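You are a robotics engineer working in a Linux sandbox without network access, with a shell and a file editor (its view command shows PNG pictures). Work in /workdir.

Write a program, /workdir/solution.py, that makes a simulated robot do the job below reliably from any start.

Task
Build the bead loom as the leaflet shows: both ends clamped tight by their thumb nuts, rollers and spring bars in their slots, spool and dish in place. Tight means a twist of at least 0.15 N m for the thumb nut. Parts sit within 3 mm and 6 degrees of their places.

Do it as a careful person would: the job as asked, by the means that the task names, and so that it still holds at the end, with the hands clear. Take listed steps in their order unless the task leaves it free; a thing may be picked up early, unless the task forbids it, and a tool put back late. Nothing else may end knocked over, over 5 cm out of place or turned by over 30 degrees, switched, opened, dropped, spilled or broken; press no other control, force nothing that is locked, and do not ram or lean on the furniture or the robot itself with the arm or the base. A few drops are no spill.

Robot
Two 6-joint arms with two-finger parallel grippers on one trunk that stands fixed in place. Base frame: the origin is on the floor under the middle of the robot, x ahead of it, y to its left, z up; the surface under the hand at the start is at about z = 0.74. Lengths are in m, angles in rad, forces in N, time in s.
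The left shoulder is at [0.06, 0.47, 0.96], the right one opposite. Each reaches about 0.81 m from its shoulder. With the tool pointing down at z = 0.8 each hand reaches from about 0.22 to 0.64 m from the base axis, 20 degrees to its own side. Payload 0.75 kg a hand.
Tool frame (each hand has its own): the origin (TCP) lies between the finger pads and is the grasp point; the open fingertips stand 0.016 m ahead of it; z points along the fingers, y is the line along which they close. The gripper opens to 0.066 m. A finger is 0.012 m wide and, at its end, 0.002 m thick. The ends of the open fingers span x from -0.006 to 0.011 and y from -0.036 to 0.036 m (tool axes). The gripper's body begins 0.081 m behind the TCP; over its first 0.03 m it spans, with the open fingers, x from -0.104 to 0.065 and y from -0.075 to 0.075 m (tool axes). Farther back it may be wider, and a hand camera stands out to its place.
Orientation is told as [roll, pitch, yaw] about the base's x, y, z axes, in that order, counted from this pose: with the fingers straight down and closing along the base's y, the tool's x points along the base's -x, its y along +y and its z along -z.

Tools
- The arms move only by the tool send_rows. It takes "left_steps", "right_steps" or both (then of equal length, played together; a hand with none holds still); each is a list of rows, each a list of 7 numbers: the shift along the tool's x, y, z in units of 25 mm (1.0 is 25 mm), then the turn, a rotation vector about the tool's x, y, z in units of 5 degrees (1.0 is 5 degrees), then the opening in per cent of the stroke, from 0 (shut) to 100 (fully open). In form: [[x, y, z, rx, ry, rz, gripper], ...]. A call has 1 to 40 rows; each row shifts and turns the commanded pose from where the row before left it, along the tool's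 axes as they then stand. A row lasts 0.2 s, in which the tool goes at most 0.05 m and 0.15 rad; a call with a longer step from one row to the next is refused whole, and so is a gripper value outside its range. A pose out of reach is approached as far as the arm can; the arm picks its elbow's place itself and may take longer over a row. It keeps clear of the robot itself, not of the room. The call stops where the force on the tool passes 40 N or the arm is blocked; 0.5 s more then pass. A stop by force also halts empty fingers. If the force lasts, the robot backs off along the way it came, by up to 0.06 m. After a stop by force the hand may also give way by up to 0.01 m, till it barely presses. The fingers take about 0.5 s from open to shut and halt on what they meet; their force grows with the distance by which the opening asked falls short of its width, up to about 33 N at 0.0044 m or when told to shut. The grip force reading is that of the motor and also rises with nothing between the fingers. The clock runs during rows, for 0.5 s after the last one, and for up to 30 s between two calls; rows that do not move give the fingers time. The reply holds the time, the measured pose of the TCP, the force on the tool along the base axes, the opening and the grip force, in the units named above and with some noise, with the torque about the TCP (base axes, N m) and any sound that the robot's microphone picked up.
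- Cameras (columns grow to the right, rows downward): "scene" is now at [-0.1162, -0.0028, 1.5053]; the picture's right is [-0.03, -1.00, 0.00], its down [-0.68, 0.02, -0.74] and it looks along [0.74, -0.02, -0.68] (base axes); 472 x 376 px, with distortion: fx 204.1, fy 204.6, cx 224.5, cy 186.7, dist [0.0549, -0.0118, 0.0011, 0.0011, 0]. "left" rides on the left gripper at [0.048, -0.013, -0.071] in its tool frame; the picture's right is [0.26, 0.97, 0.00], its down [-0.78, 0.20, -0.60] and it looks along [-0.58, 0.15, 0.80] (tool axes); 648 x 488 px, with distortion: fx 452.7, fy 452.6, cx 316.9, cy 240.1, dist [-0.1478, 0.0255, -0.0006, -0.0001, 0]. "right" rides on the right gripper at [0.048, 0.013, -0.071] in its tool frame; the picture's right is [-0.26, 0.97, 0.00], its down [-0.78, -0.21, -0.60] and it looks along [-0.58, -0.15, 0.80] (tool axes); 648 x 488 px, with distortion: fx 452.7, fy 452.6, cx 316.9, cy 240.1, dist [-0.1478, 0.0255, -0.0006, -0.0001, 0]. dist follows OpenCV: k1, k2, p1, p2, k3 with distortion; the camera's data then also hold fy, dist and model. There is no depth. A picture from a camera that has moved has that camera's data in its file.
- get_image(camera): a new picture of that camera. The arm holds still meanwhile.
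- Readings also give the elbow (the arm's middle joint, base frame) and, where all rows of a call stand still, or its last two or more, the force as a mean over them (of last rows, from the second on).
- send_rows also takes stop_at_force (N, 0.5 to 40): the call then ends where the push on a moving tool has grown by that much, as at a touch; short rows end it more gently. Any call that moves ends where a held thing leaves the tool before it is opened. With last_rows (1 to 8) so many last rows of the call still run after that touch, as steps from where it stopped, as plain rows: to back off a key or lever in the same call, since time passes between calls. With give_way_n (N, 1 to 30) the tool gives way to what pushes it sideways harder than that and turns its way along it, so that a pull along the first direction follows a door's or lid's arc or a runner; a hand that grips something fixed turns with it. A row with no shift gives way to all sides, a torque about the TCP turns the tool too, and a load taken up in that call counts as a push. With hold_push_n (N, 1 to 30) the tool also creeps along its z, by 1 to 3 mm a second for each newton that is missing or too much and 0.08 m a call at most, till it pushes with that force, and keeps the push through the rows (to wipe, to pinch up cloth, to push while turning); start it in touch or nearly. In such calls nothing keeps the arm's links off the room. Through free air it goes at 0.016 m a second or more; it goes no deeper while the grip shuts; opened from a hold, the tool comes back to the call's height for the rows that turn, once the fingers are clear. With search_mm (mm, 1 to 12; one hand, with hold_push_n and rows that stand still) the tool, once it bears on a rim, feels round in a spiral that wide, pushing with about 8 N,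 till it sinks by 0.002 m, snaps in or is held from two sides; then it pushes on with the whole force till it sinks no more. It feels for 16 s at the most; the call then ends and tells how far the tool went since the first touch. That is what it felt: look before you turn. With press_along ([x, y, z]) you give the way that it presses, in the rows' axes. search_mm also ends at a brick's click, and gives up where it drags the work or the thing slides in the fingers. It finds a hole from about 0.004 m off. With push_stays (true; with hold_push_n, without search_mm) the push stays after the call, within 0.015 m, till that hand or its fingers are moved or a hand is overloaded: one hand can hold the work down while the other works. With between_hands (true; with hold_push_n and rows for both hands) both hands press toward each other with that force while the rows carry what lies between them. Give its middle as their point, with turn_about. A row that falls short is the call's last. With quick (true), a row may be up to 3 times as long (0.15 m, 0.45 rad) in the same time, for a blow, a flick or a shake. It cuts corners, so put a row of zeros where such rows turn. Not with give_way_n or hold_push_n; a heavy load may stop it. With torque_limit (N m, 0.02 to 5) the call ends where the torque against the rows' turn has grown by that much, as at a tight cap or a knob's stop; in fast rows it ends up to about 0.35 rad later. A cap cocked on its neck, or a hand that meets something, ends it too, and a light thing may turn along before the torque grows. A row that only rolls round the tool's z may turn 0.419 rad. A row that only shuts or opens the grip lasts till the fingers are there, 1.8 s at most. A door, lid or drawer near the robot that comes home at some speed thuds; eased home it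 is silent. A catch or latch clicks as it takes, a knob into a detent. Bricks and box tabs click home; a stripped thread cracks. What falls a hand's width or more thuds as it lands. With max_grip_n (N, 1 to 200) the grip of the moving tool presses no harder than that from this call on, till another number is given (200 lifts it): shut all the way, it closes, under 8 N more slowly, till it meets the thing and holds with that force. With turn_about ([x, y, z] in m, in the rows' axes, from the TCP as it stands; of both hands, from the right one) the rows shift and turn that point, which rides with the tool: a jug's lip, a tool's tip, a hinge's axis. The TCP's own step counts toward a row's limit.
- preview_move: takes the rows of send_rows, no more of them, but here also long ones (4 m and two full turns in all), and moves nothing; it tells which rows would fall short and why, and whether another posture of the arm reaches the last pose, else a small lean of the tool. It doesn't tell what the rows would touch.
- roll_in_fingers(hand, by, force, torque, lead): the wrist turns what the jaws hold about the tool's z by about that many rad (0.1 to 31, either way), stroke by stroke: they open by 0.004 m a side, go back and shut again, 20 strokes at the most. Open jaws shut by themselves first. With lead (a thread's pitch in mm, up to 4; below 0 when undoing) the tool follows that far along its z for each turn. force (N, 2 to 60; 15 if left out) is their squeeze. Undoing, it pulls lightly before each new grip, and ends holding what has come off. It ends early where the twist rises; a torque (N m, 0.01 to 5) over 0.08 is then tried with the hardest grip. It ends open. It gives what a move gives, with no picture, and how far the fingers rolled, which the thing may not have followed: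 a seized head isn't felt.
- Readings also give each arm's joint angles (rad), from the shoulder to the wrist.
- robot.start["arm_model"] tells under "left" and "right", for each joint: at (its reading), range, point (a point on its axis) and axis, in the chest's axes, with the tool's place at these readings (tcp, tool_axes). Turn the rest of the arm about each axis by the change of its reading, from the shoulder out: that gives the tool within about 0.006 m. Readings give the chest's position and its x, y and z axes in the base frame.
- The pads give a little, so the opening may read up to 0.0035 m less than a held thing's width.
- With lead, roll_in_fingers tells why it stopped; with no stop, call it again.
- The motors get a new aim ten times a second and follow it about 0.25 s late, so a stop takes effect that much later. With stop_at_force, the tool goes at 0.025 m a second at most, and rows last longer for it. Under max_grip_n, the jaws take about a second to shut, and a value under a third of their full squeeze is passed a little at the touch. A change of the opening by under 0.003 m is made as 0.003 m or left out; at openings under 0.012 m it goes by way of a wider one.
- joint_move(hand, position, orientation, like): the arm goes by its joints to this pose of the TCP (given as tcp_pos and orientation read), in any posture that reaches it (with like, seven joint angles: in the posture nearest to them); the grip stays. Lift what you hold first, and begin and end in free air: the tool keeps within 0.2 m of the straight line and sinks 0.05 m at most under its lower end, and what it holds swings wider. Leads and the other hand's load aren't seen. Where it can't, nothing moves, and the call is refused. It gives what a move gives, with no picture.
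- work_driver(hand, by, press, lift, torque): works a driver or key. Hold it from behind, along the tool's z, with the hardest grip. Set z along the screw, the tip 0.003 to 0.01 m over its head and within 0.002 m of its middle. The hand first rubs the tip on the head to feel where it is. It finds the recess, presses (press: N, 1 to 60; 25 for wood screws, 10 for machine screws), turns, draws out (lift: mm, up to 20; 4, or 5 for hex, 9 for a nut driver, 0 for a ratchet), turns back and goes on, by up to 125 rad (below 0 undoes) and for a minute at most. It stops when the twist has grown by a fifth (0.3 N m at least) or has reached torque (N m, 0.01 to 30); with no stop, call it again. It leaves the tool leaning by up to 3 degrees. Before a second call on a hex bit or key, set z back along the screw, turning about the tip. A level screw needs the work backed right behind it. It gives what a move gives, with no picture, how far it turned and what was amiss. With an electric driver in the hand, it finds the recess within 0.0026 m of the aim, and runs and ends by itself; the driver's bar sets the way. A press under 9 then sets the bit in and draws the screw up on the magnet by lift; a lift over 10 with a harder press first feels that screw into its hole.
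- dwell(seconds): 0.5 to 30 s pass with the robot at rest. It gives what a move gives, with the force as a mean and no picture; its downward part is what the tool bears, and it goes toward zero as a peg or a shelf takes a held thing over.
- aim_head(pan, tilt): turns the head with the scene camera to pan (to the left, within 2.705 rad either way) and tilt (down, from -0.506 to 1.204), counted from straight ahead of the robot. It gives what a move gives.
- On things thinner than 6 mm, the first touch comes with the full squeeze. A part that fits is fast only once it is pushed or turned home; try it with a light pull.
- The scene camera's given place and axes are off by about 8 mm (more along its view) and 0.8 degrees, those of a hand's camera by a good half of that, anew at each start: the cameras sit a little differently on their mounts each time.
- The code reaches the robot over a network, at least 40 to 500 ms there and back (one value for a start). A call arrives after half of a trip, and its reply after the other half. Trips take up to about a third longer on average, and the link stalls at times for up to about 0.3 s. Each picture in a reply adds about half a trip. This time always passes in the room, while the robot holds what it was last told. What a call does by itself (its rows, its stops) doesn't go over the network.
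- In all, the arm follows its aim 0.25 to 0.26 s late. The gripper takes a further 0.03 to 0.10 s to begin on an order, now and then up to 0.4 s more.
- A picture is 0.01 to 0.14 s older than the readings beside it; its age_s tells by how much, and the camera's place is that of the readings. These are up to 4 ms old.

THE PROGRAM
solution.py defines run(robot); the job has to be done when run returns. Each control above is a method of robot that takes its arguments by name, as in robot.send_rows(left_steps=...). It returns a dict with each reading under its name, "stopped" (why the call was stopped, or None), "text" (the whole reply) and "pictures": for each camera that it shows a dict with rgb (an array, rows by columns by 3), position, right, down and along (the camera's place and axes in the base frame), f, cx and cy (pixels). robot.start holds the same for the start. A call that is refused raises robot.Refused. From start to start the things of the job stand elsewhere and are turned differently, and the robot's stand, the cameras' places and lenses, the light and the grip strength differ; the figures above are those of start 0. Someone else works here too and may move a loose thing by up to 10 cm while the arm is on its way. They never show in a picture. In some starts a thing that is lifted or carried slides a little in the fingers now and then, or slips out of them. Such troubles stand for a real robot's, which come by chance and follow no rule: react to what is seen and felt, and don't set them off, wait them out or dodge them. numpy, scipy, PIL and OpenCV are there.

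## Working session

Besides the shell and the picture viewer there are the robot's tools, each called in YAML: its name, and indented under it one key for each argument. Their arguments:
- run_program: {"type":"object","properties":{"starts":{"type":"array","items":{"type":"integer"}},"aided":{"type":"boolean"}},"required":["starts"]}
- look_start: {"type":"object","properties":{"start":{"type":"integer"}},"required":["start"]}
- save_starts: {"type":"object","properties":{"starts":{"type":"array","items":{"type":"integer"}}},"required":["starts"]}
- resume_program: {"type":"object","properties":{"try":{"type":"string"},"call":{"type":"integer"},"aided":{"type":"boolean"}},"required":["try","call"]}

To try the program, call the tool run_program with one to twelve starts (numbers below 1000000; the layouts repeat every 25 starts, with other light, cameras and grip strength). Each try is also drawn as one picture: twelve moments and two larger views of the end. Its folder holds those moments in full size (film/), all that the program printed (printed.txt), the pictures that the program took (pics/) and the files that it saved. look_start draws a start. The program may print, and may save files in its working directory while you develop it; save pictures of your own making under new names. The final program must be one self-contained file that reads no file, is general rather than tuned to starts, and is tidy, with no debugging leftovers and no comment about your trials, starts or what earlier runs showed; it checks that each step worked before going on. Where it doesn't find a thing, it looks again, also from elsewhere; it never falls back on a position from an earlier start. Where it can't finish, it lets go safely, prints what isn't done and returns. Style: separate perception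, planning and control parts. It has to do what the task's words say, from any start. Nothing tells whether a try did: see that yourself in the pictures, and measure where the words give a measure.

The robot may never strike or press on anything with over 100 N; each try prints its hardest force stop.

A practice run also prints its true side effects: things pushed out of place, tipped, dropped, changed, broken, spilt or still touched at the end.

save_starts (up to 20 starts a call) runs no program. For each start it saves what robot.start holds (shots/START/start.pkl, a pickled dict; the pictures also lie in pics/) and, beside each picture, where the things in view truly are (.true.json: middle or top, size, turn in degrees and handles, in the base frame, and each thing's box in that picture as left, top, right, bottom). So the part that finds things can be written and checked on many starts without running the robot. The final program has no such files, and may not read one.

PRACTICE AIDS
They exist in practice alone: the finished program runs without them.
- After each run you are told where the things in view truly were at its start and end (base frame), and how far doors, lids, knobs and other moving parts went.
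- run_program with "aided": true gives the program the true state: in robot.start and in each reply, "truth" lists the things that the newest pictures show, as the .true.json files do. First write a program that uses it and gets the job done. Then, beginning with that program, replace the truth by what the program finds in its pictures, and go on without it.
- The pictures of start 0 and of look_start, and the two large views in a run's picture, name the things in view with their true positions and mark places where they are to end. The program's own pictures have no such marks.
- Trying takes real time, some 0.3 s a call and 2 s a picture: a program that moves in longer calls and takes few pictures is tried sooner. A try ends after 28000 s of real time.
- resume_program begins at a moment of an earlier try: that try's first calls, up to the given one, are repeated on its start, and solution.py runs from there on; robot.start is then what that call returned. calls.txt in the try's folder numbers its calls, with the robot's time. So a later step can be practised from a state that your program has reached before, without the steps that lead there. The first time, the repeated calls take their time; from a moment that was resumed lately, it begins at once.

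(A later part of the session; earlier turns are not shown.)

```bash
cd /workdir && wc -l src/*.py && cat src/6_task.py
```

```text
  139 src/1_geometry.py
  334 src/2_models.py
  597 src/3_perception.py
  324 src/4_planning.py
  155 src/5_control.py
  438 src/6_task.py
 1987 total


# ---------------------------------------------------------------------------------------------
# The job: looking round, the skills, and their order
# ---------------------------------------------------------------------------------------------

ORDER = ("end", "nut", "roller", "bar", "spool", "dish")
SURVEY = ((0.44, 0.03), (0.38, 0.25), (0.56, 0.15), (0.58, 0.3), (0.3, 0.15), (0.3, 0.38), (0.62, 0.03))
STUDIES = ((0, 0.36), (0.05, 0.28), (-0.05, 0.28), (0, 0.24), (0, 0.3))
PATIENCE = 10


class Builder:
    def __init__(self, robot):
        self.robot, self.world = robot, World()
        self.arms = [Arm(robot, hand) for hand in HANDS]
        self.sightings, self.searched, self.active, self.oriented = [], [], self.arms[0], False

    # Getting about

    def park(self, arm):
        tool = level(0.32, 0.38 * arm.side, 1.0, -0.3 * arm.side) @ pose(TOOL_DOWN)
        arm.follow(plan_path(self.world, arm, arm.calibration.joints(tool)))

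    def travel(self, arm, joints):
        if joints is None:
            raise Setback("no posture for the next move")
        if self.active is not arm:
            self.park(self.active)
        self.active = arm
        arm.follow(plan_path(self.world, arm, joints))

    def look_at(self, arm, point, span, rotation=None, used=()):
        if not arm.held:
            arm.opening = FULL_OPENING
        self.travel(arm, plan_view(self.world, arm, point, span, rotation, used))
        return arm.look()

    def nearer_arm(self, point):
        arms = [arm for arm in self.arms if not arm.held]
        return min(arms, key=lambda arm: np.linalg.norm(point - arm.kinematics.shoulder) - 0.1 * (arm is self.active))

    # Finding things

    def study(self, arm, thing, along, span):
        """Looks at a thing from a new posture and calibrates the arm on it; True if it is seen."""
        used = [sighting.joints for sighting in self.sightings if sighting.hand == arm.hand]
        view = self.look_at(arm, carry(thing.frame, thing.shape.middle + along * X), span, used=used)
        doubt = 1 / (1 + len(used))
        fitter = self.world.fitter(view, thing.kind, thing)
        match = fitter.match(resting(levelled(thing), 0.025 * doubt, 0.07 * doubt, 14 * doubt), enough=0.8)
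        if match.merit < GOOD[thing.kind] + 0.08:
            return False
        match = fitter.refine(match.frame, Guess(match.frame, 0.05, 0.3), (3, 2, 2))
        self.sightings.append(Sighting(view, match, (thing, thing.moves), TABLE))
        calibrate({each.hand: each.calibration for each in self.arms}, self.sightings)
        frame = arm.calibration.tool(view.joints) @ arm.calibration.mount @ self.sightings[-1].seen
        self.world.move(thing, level(*frame[:2, 3], TABLE, yaw_of(frame)))
        return True

    def scan(self, view):
        for kind in ("board", "rack", "end", "spool", "dish", "nut"):
            if self.world.missing(kind):
                self.world.discover(view, kind)
        self.world.read_rack(view)

    def overlook(self, arm, spot):
        """Looks at a spot on the table from high up and from the arm's own side."""
        outward = np.subtract(spot, arm.kinematics.shoulder[:2])
        return self.look_at(arm, np.r_[spot, TABLE], 0.38, turn(np.arctan2(*outward[::-1]) * Z) @ TOOL_DOWN)

    def get_bearings(self):
        """Finds the board, calibrates both arms on it and maps the table."""
        world = self.world
        for self.active in self.arms[::-1]:
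            self.active.regain_track()
            self.park(self.active)
        for arm, (x, y) in itertools.product(self.arms, SURVEY):
            if world.missing("board"):
                world.discover(self.overlook(arm, (x, y * arm.side)), "board", 14)
        if world.missing("board"):
            raise Setback("the board can't be found")
        for arm in self.arms:
            if sum(self.study(arm, world.board, along, span) for along, span in STUDIES) < 3:
                world.lose(world.board)
                raise Setback("the board isn't where it was")
            views = []
            for x, y in SURVEY[1:4]:
                views.append(self.overlook(arm, (x, y * arm.side)))
                self.scan(views[-1])
            for thing in world.all("end") + world.all("rack"):
                if thing.frame[1, 3] * arm.side > 0:
                    for span in (0.22, 0.19):
                        self.study(arm, thing, 0, span)
            for view in views:
                view.place(arm.calibration, view.gripper)
                self.scan(view)
            world.clutter.learn(views, world.things)
        self.oriented = True

    def search(self, kind):
        """Looks for a missing thing round where it was last known, and then all over the table."""
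        world = self.world
        count, last = world.missing(kind), [thing.middle[:2] for thing in sum(world.lost, []) if thing.kind == kind]
        spots = [(spot, span) for span in (0.32, 0.24, 0.28) for spot in last]
        spots += [((x, y * arm.side), 0.32) for arm in self.arms for x, y in SURVEY]
        for spot, span in spots:
            point = np.r_[spot, TABLE]
            arm = self.nearer_arm(point)
            view = self.look_at(arm, point, span + 0.3 * SHAPES[kind].radius, used=self.searched)
            self.searched.append(arm.joints)
            self.scan(view)
            world.read_seats(view, kind)
            if world.missing(kind):
                world.discover(view, kind)
            if world.missing(kind) < count:
                return
        raise Setback(f"a {kind} can't be found")

    def refit(self, view, thing):
        """Updates the pose of a thing that should be in view; gives how far it was off."""
        world, before = self.world, thing.frame
        if not world.track(view, thing, 3 * MM, 2 * DEG):
            if not world.track(view, thing, 12 * MM, 15 * DEG, 3):
                while thing.seat and not world.track(view, thing.seat.host, 5 * MM, 3 * DEG):
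                    thing = thing.seat.host
                world.lose(thing)
                raise Setback(f"the {thing.kind} isn't where it was")
            world.track(view, thing, 5 * MM, 2 * DEG)
        return distance(before, thing.frame)

    def confirm(self, arm, thing):
        """Checks that a part sits in its seat, if need be from several sides."""
        world, views = self.world, []
        for span in (0.17, 0.2, 0.15, 0.22, 0.17):
            rotation, used = None if views else arm.tool[:3, :3], [view.joints for view in views]
            views.append(self.look_at(arm, thing.middle, span + 0.7 * thing.shape.radius, rotation, used))
            world.track(views[-1], thing.seat.host)
            if world.fit_seat(views[-1], thing.seat, thing) is not None:
                return
        if not world.find_astray(views, thing):
            world.lose(thing)
        raise Setback(f"the {thing.kind} isn't in its place")

    # Skills

    def approach(self, arm, thing, tool):
        """Brings the open fingers down round a thing."""
        height = carry(thing.frame, thing.shape.hull)[:, 2].max() - carry(tool, (0, 0, 16 * MM))[2]
        arm.opening = opening_for(thing.kind)
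        self.travel(arm, arm.calibration.joints(tool @ shift(0, 0, -height - 0.025)))
        arm.settle(tool @ shift(0, 0, -height - 0.008), 1.8 * MM)
        arm.go(tool @ shift(0, 0, -5 * MM), pace=0.012)
        arm.settle(tool, 1.6 * MM)

    def take(self, arm, thing, grip):
        """Looks at a thing from close by and closes the fingers on it."""
        def stance():
            frame = plan_stance(self.world, arm, thing, levelled(thing), grip.local)[1]
            if frame is None:
                raise Setback(f"no room to grip the {thing.kind}")
            return frame @ grip.local

        for _ in range(3):
            if self.refit(self.look_at(arm, thing.middle, 0.13 + thing.shape.radius, stance()[:3, :3]), thing) < 0.012:
                break
        tool = stance()
        self.approach(arm, thing, tool)
        arm.grip(0.0)
        if not arm.grips(thing.kind):
            raise Setback(f"the fingers missed the {thing.kind}")
        arm.hold = inverse(grip.local)
        arm.hold[:3, 3] += (inverse(arm.tool) @ tool)[:3, 3] * [1, 0, 1]

    def lift(self, arm, thing):
        arm.held, thing.seat = thing, None
        arm.go(raised(arm.tool, 0.03), pace=0.012)

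    def release(self, arm, thing):
        arm.relax()
        arm.held = None
        arm.grip(opening_for(thing.kind))
        height = carry(thing.frame, thing.shape.hull)[:, 2].max() - carry(arm.tool, (0, 0, 16 * MM))[2]
        arm.go(arm.tool @ shift(0, 0, -height - 0.03), pace=0.015)

    def check_hold(self, arm, view):
        """Measures how the thing sits in the fingers; it may have slid down in them."""
        thing = arm.held
        for sag, slack in ((0, 1), (0, 4), (0.012, 4), (0.024, 4), (0.036, 4)):
            thing.frame = raised(view.tool @ arm.hold, -sag)
            if self.world.track_held(view, thing, slack):
                arm.hold = inverse(view.tool) @ thing.frame
                return
        raise Setback(f"the {thing.kind} isn't seen between the fingers")

    def bring(self, arm, seat):
        """Carries the held thing over a seat; gives a function from its height to the tool's pose."""
        thing = arm.held
        frame = plan_stance(self.world, arm, thing, seat.frame, inverse(arm.hold))[1]
        if frame is None:
            raise Setback(f"no room to put the {thing.kind} down")
        alike = inverse(seat.frame) @ frame

        def stance(height):
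            return raised(levelled(seat) @ alike, height) @ inverse(arm.hold)

        if seat.host:
            self.travel(arm, plan_peek(self.world, arm, seat, stance(seat.entry + 0.04)))
            view = arm.look()
            self.check_hold(arm, view)
            self.refit(view, seat.host)
        self.travel(arm, arm.calibration.joints(stance(seat.entry + 0.03)))
        if not seat.host:
            self.check_hold(arm, arm.look())
        arm.go(stance(seat.entry + 0.012))
        self.check_hold(arm, arm.look())
        return stance

    def insert(self, arm, seat, stance):
        """Lowers the held thing step by step, lifting it and trying a little aside where it sticks.
        True once it is down."""
        def height():
            return arm.tool[2, 3] - stance(0)[2, 3]

        home, lowest = seat.floor + min(4 * MM, (seat.entry - seat.floor) / 2), seat.floor - 3.5 * MM
        arm.settle(stance(seat.entry + 5 * MM), 1.2 * MM, 2)
        misses, aside = 0, np.eye(4)
        for _ in range(30):
            start = height()
            target = max(start - 9 * MM, lowest)
            arm.go(aside @ stance(target), pace=0.005, gain=0)
            arm.learn(arm.calibration.joints(aside @ stance(height())), 0.4)
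            if height() < home and target == lowest:
                return True
            if height() > target + 3 * MM and (height() > seat.entry - 2.5 * MM or height() > start - 2 * MM):
                misses += 1
                if misses > 9:
                    break
                radius = 0.6 * MM * np.sqrt(misses - 1)
                aside = shift(radius * np.cos(2.4 * misses), radius * np.sin(2.4 * misses), 0)
                arm.go(aside @ stance(height() + 4 * MM), pace=0.01)
        arm.go(stance(seat.entry + 0.03), pace=0.01)
        return False

    def place(self, arm, seat):
        thing = arm.held
        if not any(self.insert(arm, seat, self.bring(arm, seat)) for _ in range(3)):
            raise Setback(f"the {thing.kind} doesn't go in")
        self.release(arm, thing)
        self.world.put(thing, seat)

    def carry_out(self, move):
        self.take(move.arm, move.thing, move.grip)
        self.lift(move.arm, move.thing)
        self.place(move.arm, move.seat)
        if move.seat.host:
            self.confirm(move.arm, move.thing)

    def slide_board(self, arm, end, grip, goal):
        """Slides the loom over the table, held by one of its ends."""
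        self.take(arm, end, grip)
        start, hold = arm.tool, inverse(arm.tool) @ self.world.board.frame
        goal = goal @ inverse(hold)
        biases = {way: bias.copy() for way, bias in arm.biases.items()}
        count = int(np.linalg.norm(offset(start, goal) * [1, 1, 1, 0.1, 0.1, 0.1]) / 0.008) + 1
        for step in range(1, count + 4):
            arm.go(between(start, goal, min(1, step / count)), pace=0.008, gain=0.8)
        arm.biases = biases
        frame = arm.tool @ hold
        self.world.move(self.world.board, level(*frame[:2, 3], TABLE, yaw_of(frame)))
        self.release(arm, end)
        self.refit(self.look_at(arm, self.world.board.middle, 0.3), self.world.board)
        self.confirm(arm, end)

    def watch_nut(self, arm, nut, stance):
        """Opens the fingers round a nut and follows the loom as it creeps; gives the nut's height."""
        arm.grip(opening_for("nut"))
        before, height = stance(), self.world.follow_nut(arm.look(), nut)
        if height is None:
            raise Setback("the nut isn't seen between the fingers")
        if distance(before, stance()) > 4 * MM:
            arm.settle(stance(), 1.6 * MM)
        return height

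    def turn_nut(self, arm, nut, stance, strokes, slowness):
        twist = arm.ratchet(stance(), strokes, slowness, WIDTHS["nut"] + 7 * MM)
        if not arm.grips("nut"):
            raise Setback("the fingers slid off the nut")
        if arm.width < WIDTHS["nut"] - 1.7 * MM:
            self.watch_nut(arm, nut, stance)
        return twist

    def spin_down(self, arm, nut, stance):
        """Spins a nut till it is seen low and either resists or has had three turns more."""
        lows = 0
        for _ in range(10):
            lows = lows + 1 if self.watch_nut(arm, nut, stance) < MM else 0
            for _ in range(4):
                if self.turn_nut(arm, nut, stance, 3, 1) > 0.2 and lows:
                    return
            if lows == 2:
                return
        raise Setback("the nut doesn't go down")

    def draw_up(self, arm, nut, stance):
        """Tightens a nut that is down; where the fingers slip early, slow strokes take it farther."""
        for number in range(40):
            slowness = 15 if np.median(nut.twists or 1) < 0.23 else 1
            if number % 2 == 0 or slowness > 1:
                self.watch_nut(arm, nut, stance)
            nut.twists.append(self.turn_nut(arm, nut, stance, 1, slowness))
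            if nut.tight:
                return
        nut.twists = []
        raise Setback("the nut doesn't get tight")

    def tighten(self, nut):
        plan = plan_tightening(self.arms, nut)
        if plan is None:
            raise Setback("no arm reaches the nut from above")
        (arm, local), world = plan, self.world

        def stance():
            return levelled(nut.seat) @ local

        self.refit(self.look_at(arm, nut.middle, 0.17, stance()[:3, :3]), world.board)
        self.approach(arm, nut, stance())
        if not nut.twists:
            self.spin_down(arm, nut, stance)
        self.draw_up(arm, nut, stance)
        arm.grip(opening_for("nut"))
        arm.go(raised(stance(), 0.06))
        arm.regain_track()
        self.refit(self.look_at(arm, world.board.middle, 0.3), world.board)

    # The order of things

    def next_job(self, kind):
        """What to do next for the parts of a kind, or None if they are out of reach."""
        world = self.world
        for nut in world.seated("nut"):
            if not nut.tight:
                return plan_tightening(self.arms, nut) and functools.partial(self.tighten, nut)
        if not world.loose(kind):
            return functools.partial(self.search, kind)
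        move = plan_move(world, self.arms, world.loose(kind), world.open_seats(kind))
        return move.arm and functools.partial(self.carry_out, move)

    def undone(self):
        return [kind for kind in ORDER if sum(kind != "nut" or thing.tight for thing in self.world.seated(kind)) < PARTS[kind]]

    def progress(self):
        return sum(thing.placed + thing.tight for thing in self.world.things)

    def advance(self):
        """Does the next step of the leaflet, or what is needed for it."""
        if self.world.missing("board"):
            return self.search("board")
        kind = self.undone()[0]
        slide = plan_slide(self.world, self.arms, 0.9)
        job = None if slide else self.next_job(kind)
        if job:
            return job()
        slide = slide or plan_slide(self.world, self.arms, 0.05)
        if not slide:
            raise Setback(f"the {kind} or its place is out of reach")
        return self.slide_board(*slide)

    def inspect(self):
        """Looks the finished loom over, half by half."""
        world = self.world
        for end in world.seated("end"):
            arm = self.nearer_arm(end.middle)
            view = self.look_at(arm, (2 * end.middle + world.board.middle) / 3, 0.25)
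            self.refit(view, world.board)
            for thing in world.riders(world.board):
                unclamped = thing.kind not in ("end", "nut") and distance(thing.frame, end.frame) < 0.13
                if unclamped and world.fit_seat(view, thing.seat, thing) is None:
                    self.confirm(arm, thing)

    def recover(self):
        """Gets the working hand free and empty."""
        arm, world = next((arm for arm in self.arms if arm.held), self.active), self.world
        thing = arm.held
        if thing and arm.width < WIDTHS[thing.kind] - 6 * MM:
            world.lose(thing)
            arm.held = thing = None
        if not thing:
            arm.relax()
            arm.grip(max(arm.opening, min(FULL_OPENING, arm.width + 0.01)))
        arm.go(raised(arm.tool, max(0.0, 0.87 - arm.tool[2, 3])), pace=0.015)
        arm.regain_track()
        if thing:
            if world.missing("board"):
                self.search("board")
            self.place(arm, plan_spot(world, arm))

    def work(self):
        if not self.oriented:
            self.get_bearings()
        while self.undone():
            self.advance()
        self.inspect()

    def let_go(self):
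        """Opens a hand that found no place for its load, as low down as it can."""
        for arm in self.arms:
            if arm.held:
                depth = 0.0
                while clearance(self.world, [(arm.held.shape, raised(arm.held.frame, -depth))], [arm.held]) > MM:
                    depth += MM
                arm.go(raised(arm.tool, -depth), pace=0.01)
                self.release(arm, arm.held)

    def attempt(self, *steps):
        """Does these steps; False if one of them fails."""
        try:
            for step in steps:
                step()
        except (Setback, self.robot.Refused) as setback:
            print("setback:", setback)
            return False
        return True


def run(robot):
    builder = Builder(robot)
    done, furthest, failures = builder.attempt(builder.work), 0, 0
    while not done and failures < PATIENCE:
        done = builder.attempt(builder.recover, builder.work)
        failures = 0 if builder.progress() > furthest else failures + 1
        furthest = max(furthest, builder.progress())
    if not done:
        builder.attempt(builder.recover)
        builder.attempt(builder.let_go)
        print("not done:", ", ".join(builder.undone()) or "the last check")
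    for arm in builder.arms:
        builder.attempt(functools.partial(builder.park, arm))
```

```bash
cd /workdir && cat src/4_planning.py
```

```text
# ---------------------------------------------------------------------------------------------
# Planning: grips, free paths, viewpoints and the next move
# ---------------------------------------------------------------------------------------------

LOWEST = np.array([-2.4, -1.0, 0.38, -2.4, 0.25, -2.85])
HIGHEST = np.array([2.4, 1.405, 2.7, 2.4, 2.12, 2.85])
EASE = np.array([0.3, 0.12, 0.35, 1.2, 0.25, 0.4])
UPRIGHT_REACH = 0.56
SWING = 0.41
PADS = np.array([3.2 * MM, 0, 0])
PLATFORM = (0.18, 0.85)


class Setback(Exception):
    """A step didn't work out."""


def strain(joints):
    """0 for an easy posture, more toward the joints' limits, endless beyond them."""
    room = np.minimum(joints - LOWEST, HIGHEST - joints)
    cost = (np.maximum(0, 1 - room / EASE) ** 2).sum(-1) + 0.1 * joints[..., 3] ** 2 + 0.01 * joints[..., 5] ** 2
    return np.where(room.min(-1) < 0, np.inf, cost)


class Grip:
    """The tool's pose on a part: the pads meet the point, depth behind their tips, leaning about
    the line along which they close. Risk is the cost of a grip so far from the part's hole
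    that it would swivel in the fingers if it missed its pin."""

    def __init__(self, point, depth, lean=0, yaw=0, sideways=3.4, cost=0.0, risk=0.0):
        self.local = (shift(*np.multiply(point, MM)) @ spin(yaw * DEG * Z) @ spin(-lean * DEG * Y)
                      @ pose(TOOL_DOWN) @ shift(-sideways * MM, 0, (depth - 16) * MM))
        self.cost, self.risk = cost + (lean / 45) ** 2 + 0.3 * (lean < 0), risk


LEANS = (-45, -30, -15, 0, 10, 20, 28, 35, 40, 45, 50, 55)
ROD_GRIPS = [Grip((along, 0, 0), depth, lean, cost=abs(along) / 20 + (5 - depth) / 2) for depth in (5, 2.5)
             for along, lean in ((0, 0), (3, 8), (-3, -8), (6, 15), (-6, -15), (9, 22), (11, 28))]
END_STANCES = list(itertools.product((-15, 0, 12, 24, 35), (0, 180)))
GRIPS = {"end": [Grip((-33, 0, 6.5), 3.5, *stance) for stance in END_STANCES]
         + [Grip((12, 0, 30), 5, *stance, risk=6) for stance in END_STANCES],
         "nut": [Grip((0, 0, 10.5), 3, lean, sideways=3.4 if lean else 2) for lean in LEANS],
         "spool": [Grip((0, 0, 21), 4, lean) for lean in LEANS],
         "dish": [Grip((0, 0, 15), 3.5, lean) for lean in LEANS],
         "roller": ROD_GRIPS, "bar": ROD_GRIPS}
WIDTHS = {"end": 0.0577, "nut": 0.0257, "spool": 0.027, "dish": 0.0498, "roller": 0.016, "bar": 0.0108}

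# The poses in which each kind looks the same.
TURNS = [spin(angle * DEG * Z) for angle in range(0, 360, 10)]
ROLLS = [spin(angle * DEG * X) @ spin(yaw * Z) for angle in range(-36, 37, 9) for yaw in (0, np.pi)]
ALIKE = {"end": np.eye(4)[None], "nut": np.array(TURNS), "dish": np.array(TURNS), "spool": np.array(TURNS),
         "roller": np.array(ROLLS), "bar": np.array(ROLLS)}


def opening_for(kind):
    """How far the fingers are open on their way to and from a part."""
    return min(FULL_OPENING, WIDTHS[kind] + (9 if kind in RODS else 12) * MM)


def hand_bodies(tool, width):
    return [(fingers(width), tool), (HOUSING, tool)]


def separation(first, first_frame, second, second_frame, enough):
    """A lower bound on the distance between two shapes, exact only where it is under enough."""
    between = inverse(first_frame) @ second_frame
    apart = np.linalg.norm(carry(between, second.middle) - first.middle) - first.radius - second.radius
    if apart > enough:
        return apart
    return min(first.gap(carry(between, second.probes)).min(), second.gap(carry(inverse(between), first.probes)).min())


def clearance(world, bodies, ignored=(), enough=0.025, table=True):
    """How far the bodies, as (shape, pose) pairs, stay from everything else."""
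    gaps = [enough]
    for shape, frame in bodies:
        points = carry(frame, shape.hull)
        gaps += [world.clutter.gap(points).min(), (points[:, ::2] - PLATFORM).max(1).min()]
        gaps += [points[:, 2].min() - TABLE] * table
        gaps += [separation(thing.shape, thing.frame, shape, frame, enough)
                 for thing in world.things if thing not in ignored]
    return min(gaps)


def crowding(gap):
    return 1.5 * max(0, 1 - gap / (10 * MM)) ** 2 if gap > MM else np.inf


def cheapest(costs, surcharge, most=40):
    """The least total and its index, where the surcharge is only worked out for promising entries."""
    best = np.inf, None
    for index in np.argsort(costs)[:most]:
        if costs[index] >= best[0]:
            break
        best = min(best, (costs[index] + surcharge(index), index), key=lambda entry: entry[0])
    return best


def plan_stance(world, arm, thing, frame, local, rise=0.035):
    """The cost of holding a thing at a frame with the tool at local, and the best look-alike frame."""
    frames = frame @ ALIKE[thing.kind]
    tools = frames @ local
    above = arm.calibration.joints(raised(tools, rise))
    costs = strain(arm.calibration.joints(tools)) + 3 * tools[:, 2, 1] ** 2 + np.where(above[:, 2] < 0.2, np.inf, 0)

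    def surcharge(index):
        bodies = hand_bodies(tools[index], opening_for(thing.kind))
        if separation(thing.shape, frames[index], *bodies[1], MM) < MM:
            return np.inf
        return crowding(clearance(world, bodies, [thing], table=not arm.held))

    cost, index = cheapest(costs, surcharge)
    return cost, None if index is None else frames[index]


class Move:
    """One arm takes a thing with a grip and puts it on a seat."""

    def __init__(self, cost=np.inf, arm=None, thing=None, grip=None, seat=None):
        self.cost, self.arm, self.thing, self.grip, self.seat = cost, arm, thing, grip, seat


def best_of(moves):
    return min(moves, key=lambda move: move.cost, default=Move())


def grips_at(world, arm, thing, frame):
    """The cost of each grip with which the arm can hold a thing at a frame."""
    costs = {grip: plan_stance(world, arm, thing, frame, grip.local)[0] for grip in GRIPS[thing.kind]}
    return {grip: cost for grip, cost in costs.items() if cost < np.inf}


def link(arm, thing, seat, takes, puts):
    reach = max(0, np.linalg.norm(seat.frame[:2, 3] - arm.kinematics.shoulder[:2]) - 0.35)
    return best_of(Move(takes[grip] + puts[grip] + grip.cost + grip.risk * bool(seat.host) + reach, arm, thing, grip, seat)
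                   for grip in takes if grip in puts)


def table_spots(world, thing, first, second, spacing=0.02, count=10):
    """Free places on the table within the reach of two arms, the likeliest first."""
    places = np.mgrid[0.22:0.68:0.015, -0.42:0.42:0.015].reshape(2, -1).T
    spans = [np.linalg.norm(places - arm.kinematics.shoulder[:2], axis=1) for arm in (first, second)]
    costs = 12 * np.maximum(0, spans[0] - 0.55) + 40 * np.maximum(0, spans[1] - 0.55)
    costs += np.linalg.norm(places - world.board.frame[:2, 3], axis=1)
    points = np.c_[places, np.full(len(places), TABLE + 5 * MM)]
    rooms = [other.shape.gap(carry(inverse(other.frame), points)) for other in world.things if other is not thing]
    room = np.min(rooms + [world.clutter.gap(points), places[:, 0] - PLATFORM[0]], 0) - WIDTHS[thing.kind] / 2
    costs += np.where(room < 0.012, np.inf, 25 * np.maximum(0, 0.045 - room))
    for _ in range(count):
        place = places[costs.argmin()]
        if costs.min() == np.inf:
            break
        costs[np.linalg.norm(places - place, axis=1) < spacing] = np.inf
        for yaw in {"end": range(0, 360, 30), "roller": range(0, 180, 45), "bar": range(0, 180, 45)}.get(thing.kind, [0]):
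            frame = level(*place, TABLE, yaw * DEG) @ RESTS.get(thing.kind, [np.eye(4)])[0]
            if clearance(world, [(thing.shape, frame)], [thing], table=False) > 0.012:
                yield Seat(thing.kind, None, frame, 8 * MM)


def plan_spot(world, arm):
    """Where the arm best puts down what it holds."""
    spots = list(table_spots(world, arm.held, arm, arm))
    if not spots:
        raise Setback(f"no free place for the {arm.held.kind}")
    return min(spots, key=lambda spot: plan_stance(world, arm, arm.held, spot.frame, inverse(arm.hold))[0])


def plan_move(world, arms, things, seats):
    """The best way to get one of the things toward one of the seats: straight there, or else to
    a spot on the table where it can be taken anew."""
    takes = {(arm, thing): grips_at(world, arm, thing, levelled(thing)) for arm in arms for thing in things}
    puts = {(arm, seat): grips_at(world, arm, things[0], seat.frame) for arm in arms for seat in seats}
    best = best_of(link(arm, thing, seat, takes[arm, thing], puts[arm, seat])
                   for arm in arms for thing in things for seat in seats)
    detour = 2.5
    for (spacing, bearable), (first, thing), second in itertools.product(((0.02, 4), (0.06, 8)), takes, arms):
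        if best.cost < bearable or not takes[first, thing] or not any(puts[second, seat] for seat in seats):
            continue
        for spot in table_spots(world, thing, first, second, spacing):
            move = link(first, thing, spot, takes[first, thing], grips_at(world, first, thing, spot.frame))
            if move.cost + detour < best.cost:
                again = grips_at(world, second, thing, spot.frame)
                move.cost += detour + best_of(link(second, thing, seat, again, puts[second, seat]) for seat in seats).cost
                move.cost += 2 - 80 * clearance(world, [(thing.shape, spot.frame)], [thing], table=False)
                best = best_of([best, move])
    return best


def plan_tightening(arms, nut):
    """The arm that turns a nut best, and its tool's pose on the nut's seat. The fingers stand
    across the loom, and swing to either side short of the end's posts."""
    options = [(arm, Grip((0, 0, 10.5), 4.5, yaw=yaw, sideways=PADS[0] / MM).local) for arm in arms for yaw in (0, 180)]
    swings = np.array([spin(angle * Z) for angle in (-SWING, SWING)])
    costs = [strain(arm.calibration.joints(nut.seat.frame @ local @ swings)).max() for arm, local in options]
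    return options[np.argmin(costs)] if min(costs) < np.inf else None


def between(start, end, share):
    return nudge(start, share * offset(start, end))


def plan_slide(world, arms, worth):
    """Where to slide the board, held by a mounted end, so that the arm beside the rack reaches all
    its seats from above and the other reaches its middle. Gives the arm that slides, the end, its
    grip and the board's new pose, or None if no slide gains as much as it has to be worth."""
    board, riders = world.board, [world.board] + world.riders(world.board)
    rack = (world.all("rack") + [board])[0].frame[:2, 3]
    near, far = sorted((arm.kinematics.shoulder[:2] for arm in arms), key=lambda place: np.linalg.norm(place - rack))
    steps = np.mgrid[-0.18:0.181:0.015, -0.24:0.241:0.015, -60:61:7.5].reshape(3, -1).T * [1, 1, DEG]
    middles, yaws = board.frame[:2, 3] + steps[:, :2], yaw_of(board.frame) + steps[:, 2]
    seats = middles[:, None] + np.array([-0.125, 0.125])[:, None] * np.c_[np.cos(yaws), np.sin(yaws)][:, None]
    costs = 40 * np.maximum(0, np.linalg.norm(seats - near, axis=2) - UPRIGHT_REACH).sum(1)
    costs += 8 * np.maximum(0, np.linalg.norm(middles - far, axis=1) - 0.66)
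    travel = np.linalg.norm(steps * [1, 1, 0.1], axis=1)
    present = costs[travel.argmin()]
    if present < worth or not world.seated("end"):
        return None
    loom = [(rider.shape, inverse(board.frame) @ rider.frame) for rider in riders]
    least = min(0.02, clearance(world, [(shape, board.frame @ local) for shape, local in loom], riders, table=False))
    takes = {(arm, end, grip): cost + grip.cost for arm in arms for end in world.seated("end")
             for grip, cost in grips_at(world, arm, end, end.frame).items()}

    def stations(index):
        goal = level(*middles[index], board.frame[2, 3], yaws[index])
        return np.array([between(board.frame, goal, share) for share in (1, 0.75, 0.5, 0.25)])

    def grip_costs(frames):
        return {(arm, end, grip): cost + strain(arm.calibration.joints(frames @ end.seat.local @ grip.local)).max()
                for (arm, end, grip), cost in takes.items()}

    def surcharge(index):
        frames, gaps = stations(index), []
        cost = 0.2 * min(grip_costs(frames).values(), default=np.inf)
        for frame in frames[:4 * (cost < np.inf)]:
            gaps.append(clearance(world, [(shape, frame @ local) for shape, local in loom], riders, 0.04, False))
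            if gaps[-1] < least - MM:
                return np.inf
        return cost + 15 * (0.04 - max(gaps[:1], default=0))

    cost, index = cheapest(costs + 2 * travel, surcharge, 2500)
    if cost > present - worth / 2:
        return None
    grips = grip_costs(stations(index))
    return *min(grips, key=grips.get), stations(index)[0]


def plan_path(world, arm, goal):
    """Postures from the arm's own to the goal, over an arch that is just high enough."""
    def gap(joints):
        tool = arm.calibration.tool(joints)
        bodies = hand_bodies(tool, arm.width) + ([(arm.held.shape, tool @ arm.hold)] if arm.held else [])
        return clearance(world, bodies, [arm.held])

    start, best = arm.joints, (-np.inf, None)
    count = int(np.abs(goal - start) @ [30, 30, 20, 10, 10, 5]) + 3
    line = np.linspace(start, goal, count)
    ends = gap(start), gap(goal)
    for lift in (0, 0.04, 0.08, 0.13, 0.2, 0.3, 0.45):
        ceiling = max(start[1], goal[1]) - lift
        arch = line.copy()
        arch[:, 1] = np.minimum(line[:, 1], ceiling) if lift < 0.1 else line[:, 1] - lift
        arch[:, 4] = np.clip(line[:, 4] + (line[:, 1] - arch[:, 1]) * np.cos(line[:, 3]), LOWEST[4], HIGHEST[4])
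        needs = np.minimum(0.022, np.minimum(*(end + 0.01 * np.arange(count)[::way] for end, way in zip(ends, (1, -1)))))
        spare = min(gap(joints) - need for joints, need in zip(arch, needs))
        if spare > best[0] + MM:
            best = spare, [arch, line[-1:]] if lift else [line]
        if spare > -MM:
            break
    return best[1]


# A line of sight, in the camera's axes, that passes clear of the fingers.
SIGHT = unit(np.array([0.03, -0.22, 1.0]))


def aimed(arm, rotation, point, span):
    """The tool's pose with this orientation from which its camera has a point in clear sight."""
    return pose(rotation, point - rotation @ carry(arm.calibration.mount, span * SIGHT))


def plan_view(world, arm, point, span, rotation=None, used=()):
    """A posture from which to look at a point: near a given orientation of the tool, or else
    unlike the postures used before. None if there is none."""
    rotations = [turn(yaw * DEG * Z) @ turn(-lean * DEG * Y) @ turn(roll * DEG * X) @ TOOL_DOWN
                 for yaw in range(0, 360, 20) for lean in (-30, -15, 0, 15, 30) for roll in (-20, 0, 20)]
    if rotation is not None:
        rotations += [rotation @ turn(lean * DEG * Y) for lean in range(-12, 13, 3)]
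    tools = np.array([aimed(arm, each, point, span) for each in rotations])
    joints = arm.calibration.joints(tools)
    costs = strain(joints)
    if rotation is None:
        steepness = -(tools[:, :3, :3] @ arm.calibration.mount[:3, :3] @ SIGHT)[:, 2]
        costs += 4 * (1 - steepness) ** 2 + 0.1 * np.linalg.norm(joints - arm.joints, axis=1)
        costs += sum(2 * np.exp(-np.linalg.norm((joints - each) * [2, 2, 2, 2, 2, 0.7], axis=1) ** 2) for each in used)
    else:
        costs = 0.1 * costs + np.linalg.norm(tools[:, :3, :3] - rotation, axis=(1, 2))
    _, index = cheapest(costs, lambda index: 2 * crowding(clearance(world, hand_bodies(tools[index], FULL_OPENING)) / 2.5))
    return None if index is None else joints[index]


def plan_peek(world, arm, seat, tool):
    """A posture near the tool's pose, and turned alike, from which the seat's host shows well past
    the thing in the hand. None if there is none."""
    view = copy.copy(arm.view)
    view.place(arm.calibration, fingers(arm.width))
    fitter = world.fitter(view, seat.host.kind, seat.host)
    fitter.blockers = [(shape, frame) for shape, frame in fitter.blockers if frame is not arm.held.frame]
    free = view.clear & ~view.silhouette(arm.held.shape, view.tool @ arm.hold, 0)
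    fitter.mask = cv2.erode(free.astype(np.uint8), np.ones((45, 45), np.uint8)) > 0
    steps = np.mgrid[-0.125:0.13:0.025, -0.125:0.13:0.025, 0:0.11:0.05].reshape(3, -1).T
    tools = np.array([shift(*step) @ tool for step in steps])
    joints = arm.calibration.joints(tools)

    def surcharge(index):
        view.camera = tools[index] @ arm.calibration.mount
        bodies = hand_bodies(tools[index], arm.width) + [(arm.held.shape, tools[index] @ arm.hold)]
        if clearance(world, bodies, [arm.held]) < 0.015:
            return np.inf
        return fitter.doubt(seat.host.frame, seat.frame[:3, 3]) / MM

    _, index = cheapest(2.5 * np.linalg.norm(steps, axis=1) + 0.1 * strain(joints), surcharge, len(steps))
    return None if index is None else joints[index]
```

```bash
cd /workdir && cat src/3_perception.py | sed -n 1,330p
```

```text
# ---------------------------------------------------------------------------------------------
# Perception: pictures, model fitting and the calibration of the arms
# ---------------------------------------------------------------------------------------------

# Warmth and greenness of each paint as against the table, and their spreads.
PAINTS = {"table": (0.0, 0.0, 0.11, 0.06), "walnut": (0.88, -0.015, 0.3, 0.05),
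          "beech": (0.85, 0.045, 0.33, 0.055), "card": (0.6, 0.015, 0.2, 0.06),
          "brass": (1.25, 0.32, 0.6, 0.19), "yarn": (0.72, -1.0, 0.45, 0.75),
          "china": (0.31, 0.005, 0.18, 0.05), "teal": (-0.58, 0.36, 0.42, 0.2),
          "steel": (0.25, -0.005, 0.17, 0.07)}
MARGIN = np.array([30, 22])


class View:
    """An undistorted picture of a hand camera."""

    def __init__(self, picture):
        height, width = picture["rgb"].shape[:2]
        self.focal = picture["f"]
        self.size = np.array([width, height]) + 2 * MARGIN
        self.centre = np.array([picture["cx"], picture["cy"]]) + MARGIN
        lens = np.array([[picture["f"], 0, picture["cx"]], [0, picture["fy"], picture["cy"]], [0, 0, 1]])
        ideal = np.array([[self.focal, 0, self.centre[0]], [0, self.focal, self.centre[1]], [0, 0, 1]])
        columns, rows = cv2.initUndistortRectifyMap(lens, np.array(picture["dist"], float), None, ideal,
                                                    tuple(map(int, self.size)), cv2.CV_32FC1)
        rgb = cv2.remap(picture["rgb"], columns, rows, cv2.INTER_CUBIC, borderMode=cv2.BORDER_REPLICATE)
        self.image = cv2.GaussianBlur(rgb.astype(np.float32), (0, 0), 0.6)
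        inside = (columns > 2) & (columns < width - 3) & (rows > 2) & (rows < height - 3)
        self.covered = np.pad(inside[3:-3, 3:-3], 3)
        self.clear = self.covered
        red, green, blue = np.moveaxis(np.log(cv2.GaussianBlur(self.image, (0, 0), 0.9) + 2), 2, 0)
        self.warmth, self.greenness = red - blue, green - (red + blue) / 2
        left, _, right = np.linalg.svd(np.array([picture["right"], picture["down"], picture["along"]]).T)
        self.told = self.camera = pose(left @ right, picture["position"])
        self.hand = self.joints = self.tool = self.gripper = None
        self.tint, self.maps = (0.0, 0.0), {}

    def place(self, calibration, gripper):
        """Works out where the camera truly was, and masks the fingers."""
        self.tool, self.gripper = calibration.tool(self.joints), gripper
        self.camera = self.tool @ calibration.mount
        self.clear = self.covered & ~self.silhouette(gripper, self.tool, 4)

    def silhouette(self, shape, frame, grown):
        mask = np.zeros(self.covered.shape, np.uint8)
        for corners in shape.corners:
            points = carry(inverse(self.camera) @ frame, corners)
            if points[:, 2].min() < 4 * MM:
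                points = np.linspace(points[:, None], points[None], 12).reshape(-1, 3)
                points = points[points[:, 2] > 4 * MM]
            if len(points) > 2:
                pixels = self.focal * points[:, :2] / points[:, 2:] + self.centre
                cv2.fillConvexPoly(mask, cv2.convexHull(pixels.astype(np.int32)), 1)
        return cv2.dilate(mask, np.ones((2 * grown + 1,) * 2, np.uint8)) > 0

    def table_tint(self):
        """The table's colour in this camera: bluer than the grey fingers."""
        light = self.image.mean(2)
        grey = np.median(self.warmth[self.covered & (light < np.percentile(light, 15))])
        table = self.clear & (light > 70) & (np.abs(self.warmth - grey + 0.23) < 0.12)
        if table.mean() < 0.03:
            return grey - 0.21, 0.02
        return np.median(self.warmth[table]), np.median(self.greenness[table])

    def paint(self, name):
        """How well each pixel matches a paint, from 0 to 1."""
        if name not in self.maps:
            warm, green, warm_spread, green_spread = PAINTS[name]
            off = (((self.warmth - self.tint[0] - warm) / warm_spread) ** 2
                   + ((self.greenness - self.tint[1] - green) / green_spread) ** 2)
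            self.maps[name] = (1 / (1 + off ** 3)).astype(np.float32)
        return self.maps[name]

    def pixels(self, points):
        seen = carry(inverse(self.camera), points)
        return self.focal * seen[..., :2] / np.maximum(seen[..., 2:], 1e-4) + self.centre

    def ground(self, pixels, height):
        """Where the lines of sight through these pixels meet a level plane."""
        flat = (np.asarray(pixels, float) - self.centre) / self.focal
        rays = np.concatenate([flat, np.ones(flat.shape[:-1] + (1,))], -1) @ self.camera[:3, :3].T
        return self.camera[:3, 3] + rays * (height - self.camera[2, 3]) / np.minimum(rays[..., 2:], -1e-3)

    def look_up(self, layer, pixels):
        index = np.clip(np.round(pixels), 0, self.size - 1).astype(int)
        return layer[index[..., 1], index[..., 0]]

    def find_edges(self, pixels, normals, reach, paint):
        """For each pixel the offset along its normal of the likeliest edge, and its strength."""
        steps = np.arange(-reach - 3, reach + 3.01, 0.5)

        def profile(layer, sideways):
            grid = (pixels + sideways * normals[:, ::-1] * [1, -1])[:, None] + steps[:, None] * normals[:, None]
            return cv2.remap(layer, grid.astype(np.float32), None, cv2.INTER_LINEAR,
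                             borderMode=cv2.BORDER_REPLICATE)

        colours = sum(profile(self.image, sideways) for sideways in (-1.5, 0, 1.5)) / 3
        change = colours[:, 2:] - colours[:, :-2]
        light = change.mean(2, keepdims=True)
        strength = cv2.GaussianBlur(np.sqrt((light ** 2).sum(2) + 2 * ((change - light) ** 2).sum(2)), (5, 1), 1)
        before, here, after = strength[:, 2:-4], strength[:, 3:-3], strength[:, 4:-2]
        painted = profile(paint, 0)
        sides = painted[:, :-8], painted[:, 8:]
        liking = 0.4 + 0.3 * np.maximum(*sides) + 0.6 * np.abs(sides[0] - sides[1])
        steps = steps[4:-4]
        merit = ((here >= before) & (here > after)) * np.sqrt(here) * liking * np.exp(-(steps / reach) ** 2)
        best = np.arange(len(pixels)), merit.argmax(1)
        curve = np.minimum(before[best] - 2 * here[best] + after[best], -1e-6)
        found = merit[best] > 0
        return found * (steps[best[1]] + 0.25 * (before[best] - after[best]) / curve), found * here[best]


class Guess:
    """An expected pose with its spread: three shifts and three turns along the given axes."""

    def __init__(self, frame, shifts, turns, axes=None):
        self.frame = frame
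        self.spread = np.r_[np.broadcast_to(shifts, 3), np.broadcast_to(turns, 3)]
        self.axes = np.kron(np.eye(2), np.eye(3) if axes is None else axes)
        self.information, self.fitted = self.axes @ np.diag(self.spread ** -2) @ self.axes.T, 0

    def narrow(self, match):
        """Takes in a fit, allowing for the error in its camera's place."""
        self.frame, self.information, self.fitted = match.frame, self.information + match.information / 16, self.fitted + 1


def resting(frame, sideways, yaw, slack=1.0):
    """A guess for a thing that rests on something level."""
    return Guess(frame, (sideways, sideways, 0.5 * MM * slack), (0.25 * DEG * slack, 0.25 * DEG * slack, yaw))


class Match:
    """A fitted pose: the share of edges that agree, of paint that agrees, and of the thing in sight,
    and the number of edge points that it rests on."""

    def __init__(self, frame, edges=0.0, paint=0.0, sight=0.0, count=0, information=None):
        self.frame, self.edges, self.paint, self.sight, self.information = frame, edges, paint, sight, information
        self.merit = edges * min(1.0, 0.2 + 1.3 * paint) * min(1.0, max((sight / 0.5) ** 0.25, (count / 250) ** 0.15))


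def edge_weight(count):
    """Each edge point is good to 0.3 px, but many of them are worth no more than forty."""
    return 11 * 40 / max(40, count)


class Fitter:
    """Fits one shape in one view. Blockers are (shape, pose) pairs that may stand in front of it."""

    def __init__(self, view, shape, blockers=(), held=False):
        self.view, self.shape = view, shape
        self.blockers = list(blockers) + [(view.gripper, view.tool)] * held
        self.mask = view.covered if held else view.clear
        paints = set(shape.skin_paints) & set(PAINTS)
        self.paint = np.max([view.paint(name) for name in paints] or [np.ones_like(view.warmth)], 0)
        self.chance = np.random.default_rng(0)

    def in_sight(self, points):
        free = self.view.look_up(self.mask, self.view.pixels(points))
        eye = self.view.camera[:3, 3]
        for shape, frame in self.blockers:
            middle, rays = carry(frame, shape.middle) - eye, unit(points - eye)
            near = free & (np.linalg.norm(np.cross(rays, middle), axis=1) < shape.radius)
            if near.any():
                back = inverse(frame)
                free[near] = ~shape.hides(carry(back, points[near]), carry(back, eye))
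        return free

    def outline(self, frame):
        """The edge points in sight, their pixels and normals, and their share of all that face the camera."""
        points, along = self.shape.contour(carry(inverse(frame), self.view.camera[:3, 3]))
        free = self.in_sight(carry(frame, points))
        points, along = points[free], along[free]
        pixels = self.view.pixels(carry(frame, points))
        normals = unit(self.view.pixels(carry(frame, points + 1e-4 * along)) - pixels)[:, ::-1] * [-1, 1]
        return points, pixels, normals, free.mean()

    def slopes(self, points, normals, pivot):
        """How the points' pixels move along the normals as the thing shifts and turns about a pivot."""
        seen = carry(inverse(self.view.camera), points)
        slope = np.c_[normals, -(normals * seen[:, :2]).sum(1) / seen[:, 2]] * self.view.focal / seen[:, 2:]
        slope = slope @ self.view.camera[:3, :3].T
        return np.c_[slope, np.cross(points - pivot, slope)]

    def doubt(self, frame, point):
        """How far off a fit in this view may leave the thing near a point."""
        points, _, normals, _ = self.outline(frame)
        slopes = self.slopes(carry(frame, points), normals, point)
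        information = slopes.T @ slopes * edge_weight(len(points)) / 16
        variances = np.diag(np.linalg.inv(information + resting(frame, 5 * MM, 3 * DEG, 2).information))
        return np.sqrt(variances @ [1, 1, 0.3, 0, 0, 0.04 ** 2])

    def refine(self, frame, guess, reaches):
        """Robust Gauss-Newton on the edges, searched within a shrinking reach in pixels."""
        for reach in reaches:
            points, pixels, normals, sight = self.outline(frame)
            if len(points) < 15:
                return Match(frame)
            offsets, strength = self.view.find_edges(pixels, normals, reach, self.paint)
            targets, trust = pixels + offsets[:, None] * normals, np.clip((strength - 2) / 5, 0, 1)
            for _ in range(4):
                errors = ((targets - self.view.pixels(carry(frame, points))) * normals).sum(1)
                weights = trust / (1 + (errors / (0.3 * reach)) ** 2) ** 2 * edge_weight(len(points))
                slopes = self.slopes(carry(frame, points), normals, frame[:3, 3])
                information = slopes.T @ (slopes * weights[:, None])
                pull = slopes.T @ (weights * errors) + guess.information @ offset(frame, guess.frame)
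                frame = nudge(frame, np.linalg.solve(information + guess.information, pull))
        return Match(frame, np.mean(trust * (np.abs(errors) < 1.2)), self.painted(frame), sight, len(points), information)

    def painted(self, frame):
        """The share of the visible skin that has its own paint."""
        skin, paints = carry(frame, self.shape.skin), self.shape.skin_paints
        free = self.in_sight(skin) & ~self.shape.hides(self.shape.skin, carry(inverse(frame), self.view.camera[:3, 3]))
        shares = [self.view.look_up(self.view.paint(name), self.view.pixels(skin[free & (paints == name)]))
                  for name in set(paints) & set(PAINTS)]
        return float(np.concatenate(shares).mean()) if shares and free.any() else 1.0

    def rough(self, guess, count):
        """The few distinct poses that cover most of the paint, from samples that close in on them."""
        view, skin = self.view, self.shape.skin[:200]
        evidence = cv2.GaussianBlur((1.3 * self.paint - 0.7 * view.paint("table") - 0.3) * view.clear, (0, 0), 1.5)
        eye = view.camera[:3, 3]

        def cover(moves):
            turns = (Rotation.from_rotvec(moves[:, 3:]).as_matrix() @ guess.frame[:3, :3]).swapaxes(1, 2)
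            points = skin @ turns + (guess.frame[:3, 3] + moves[:, :3])[:, None]
            rays = points - eye
            areas = np.abs((self.shape.skin_normals[:200] @ turns * rays).sum(2)) / (rays ** 2).sum(2) ** 1.5
            return points, areas

        whole = cover(np.zeros((1, 6)))[1].sum()
        steps = self.chance.normal(size=(800, 6))
        scales = np.minimum(1, np.r_[[self.shape.radius] * 3, [1] * 3] / guess.spread)
        for scale in (0.5, 0.35, 0.25, 0.15, 0.1, 0.06, 0):
            moves = (steps * guess.spread) @ guess.axes.T
            points, areas = cover(moves)
            merit = (view.look_up(evidence, view.pixels(points)) * areas).sum(1) / whole - 0.01 * (steps ** 2).sum(1)
            best = []
            while len(best) < count and merit.max() > -np.inf:
                best.append(merit.argmax())
                apart = np.linalg.norm(points[:, :20] - points[best[-1], :20], axis=2).mean(1)
                merit[apart < 0.2 * self.shape.radius] = -np.inf
            kept = np.repeat(steps[best], 80, 0)
            noise = self.chance.normal(size=kept.shape) * self.chance.uniform(0.2, 1.2, (len(kept), 1))
            steps = np.vstack([steps[best], kept + scale * scales * noise])
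        return [nudge(guess.frame, moves[index]) for index in best]

    def match(self, guess, tries=4, enough=0.7):
        """The best fit near a guess."""
        span = guess.spread[:3].max() + guess.spread[3:].max() * self.shape.radius * 0.3
        size = self.view.focal / np.linalg.norm(guess.frame[:3, 3] - self.view.camera[:3, 3])
        widest = size * min(1.5 * span, 0.2 * self.shape.radius)
        reaches = [reach for reach in (24, 18, 13, 9) if reach < widest] + [6, 4, 3, 2, 2]
        best = self.refine(guess.frame, guess, reaches)
        if best.merit < enough and tries:
            for frame in self.rough(guess, tries):
                best = max(best, self.refine(frame, guess, reaches), key=lambda match: match.merit)
        for _ in range(2 * tries):
            if not 0.1 < best.merit < enough:
                break
            most = np.r_[[0.04 * self.shape.radius + MM] * 3, [3 * DEG] * 3]
            jolt = guess.axes @ (np.minimum(guess.spread, most) * self.chance.normal(size=6))
            again = self.refine(nudge(best.frame, jolt), guess, reaches[-7:])
            best = max(best, again, key=lambda match: match.merit)
        return best


def find_mount(view, told):
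    """The camera's place on the gripper, from the outline of the open fingers; None if unclear."""
    view.camera = told
    fitter, guess = Fitter(view, fingers(FULL_OPENING)), Guess(np.eye(4), 6 * MM, 0.4 * DEG)
    for _ in range(30):
        match = fitter.refine(shift(*fitter.chance.normal(0, 4 * MM, 3)), guess, (30, 20, 12, 8, 5, 3, 2))
        if match.edges > 0.9:
            return inverse(match.frame) @ told
    return None


class Calibration:
    """Where one arm's tool and camera truly are, given what its motors read."""

    # Joint offsets, shift and tilt of the shoulder, shift and turn of the camera.
    SPREAD = np.r_[[1.1 * DEG] * 3, [3 * DEG] * 3, [4 * MM] * 3, [0.15 * DEG] * 2, [0.3 * MM] * 3, [0.2 * DEG] * 3]

    def __init__(self, hand, mount):
        self.kinematics = Kinematics(hand)
        self.first_mount = mount
        self.assume(np.zeros(len(self.SPREAD)))

    def assume(self, scaled):
        self.scaled, values = scaled, scaled * self.SPREAD
        self.offsets, shoulder = values[:6], shift(*self.kinematics.shoulder)
        self.base = nudge(shoulder, np.r_[values[6:11], 0]) @ inverse(shoulder)
        self.mount = nudge(self.first_mount, values[11:])

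    def remount(self, mount):
        self.first_mount = mount
        self.assume(self.scaled)

    def tool(self, joints):
        return self.base @ self.kinematics.forward(joints + self.offsets)

    def joints(self, tools):
        return self.kinematics.solve(inverse(self.base) @ tools) - self.offsets


class Sighting:
    """A free fit of a thing that lay level at a known height; equal keys mean it lay unmoved."""

    def __init__(self, view, match, key, height):
        self.hand, self.joints, self.key, self.height = view.hand, view.joints, key, height
        self.frame, self.seen = match.frame, inverse(view.camera) @ match.frame
        lever = np.eye(6)
        lever[:3, 3:] = np.cross(np.eye(3), match.frame[:3, 3] - view.camera[:3, 3]).T
        wobble = lever @ np.diag(np.square([0.2 * MM] * 3 + [0.07 * DEG] * 3)) @ lever.T
        self.weight = np.linalg.cholesky(np.linalg.inv(np.linalg.inv(match.information) + wobble)).T


def calibrate(calibrations, sightings):
    """Adjusts the calibrations till the sightings agree; returns the sightings' misfits."""
    keys = {sighting.key: sighting.frame for sighting in sightings}
    count = len(Calibration.SPREAD)

    def misfits(values):
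        for index, hand in enumerate(HANDS):
            calibrations[hand].assume(values[count * index:][:count].copy())
        places = dict(zip(keys, values[2 * count:].reshape(-1, 3) * [MM, MM, DEG]))
        errors = [values[:2 * count]]
        for sighting in sightings:
```

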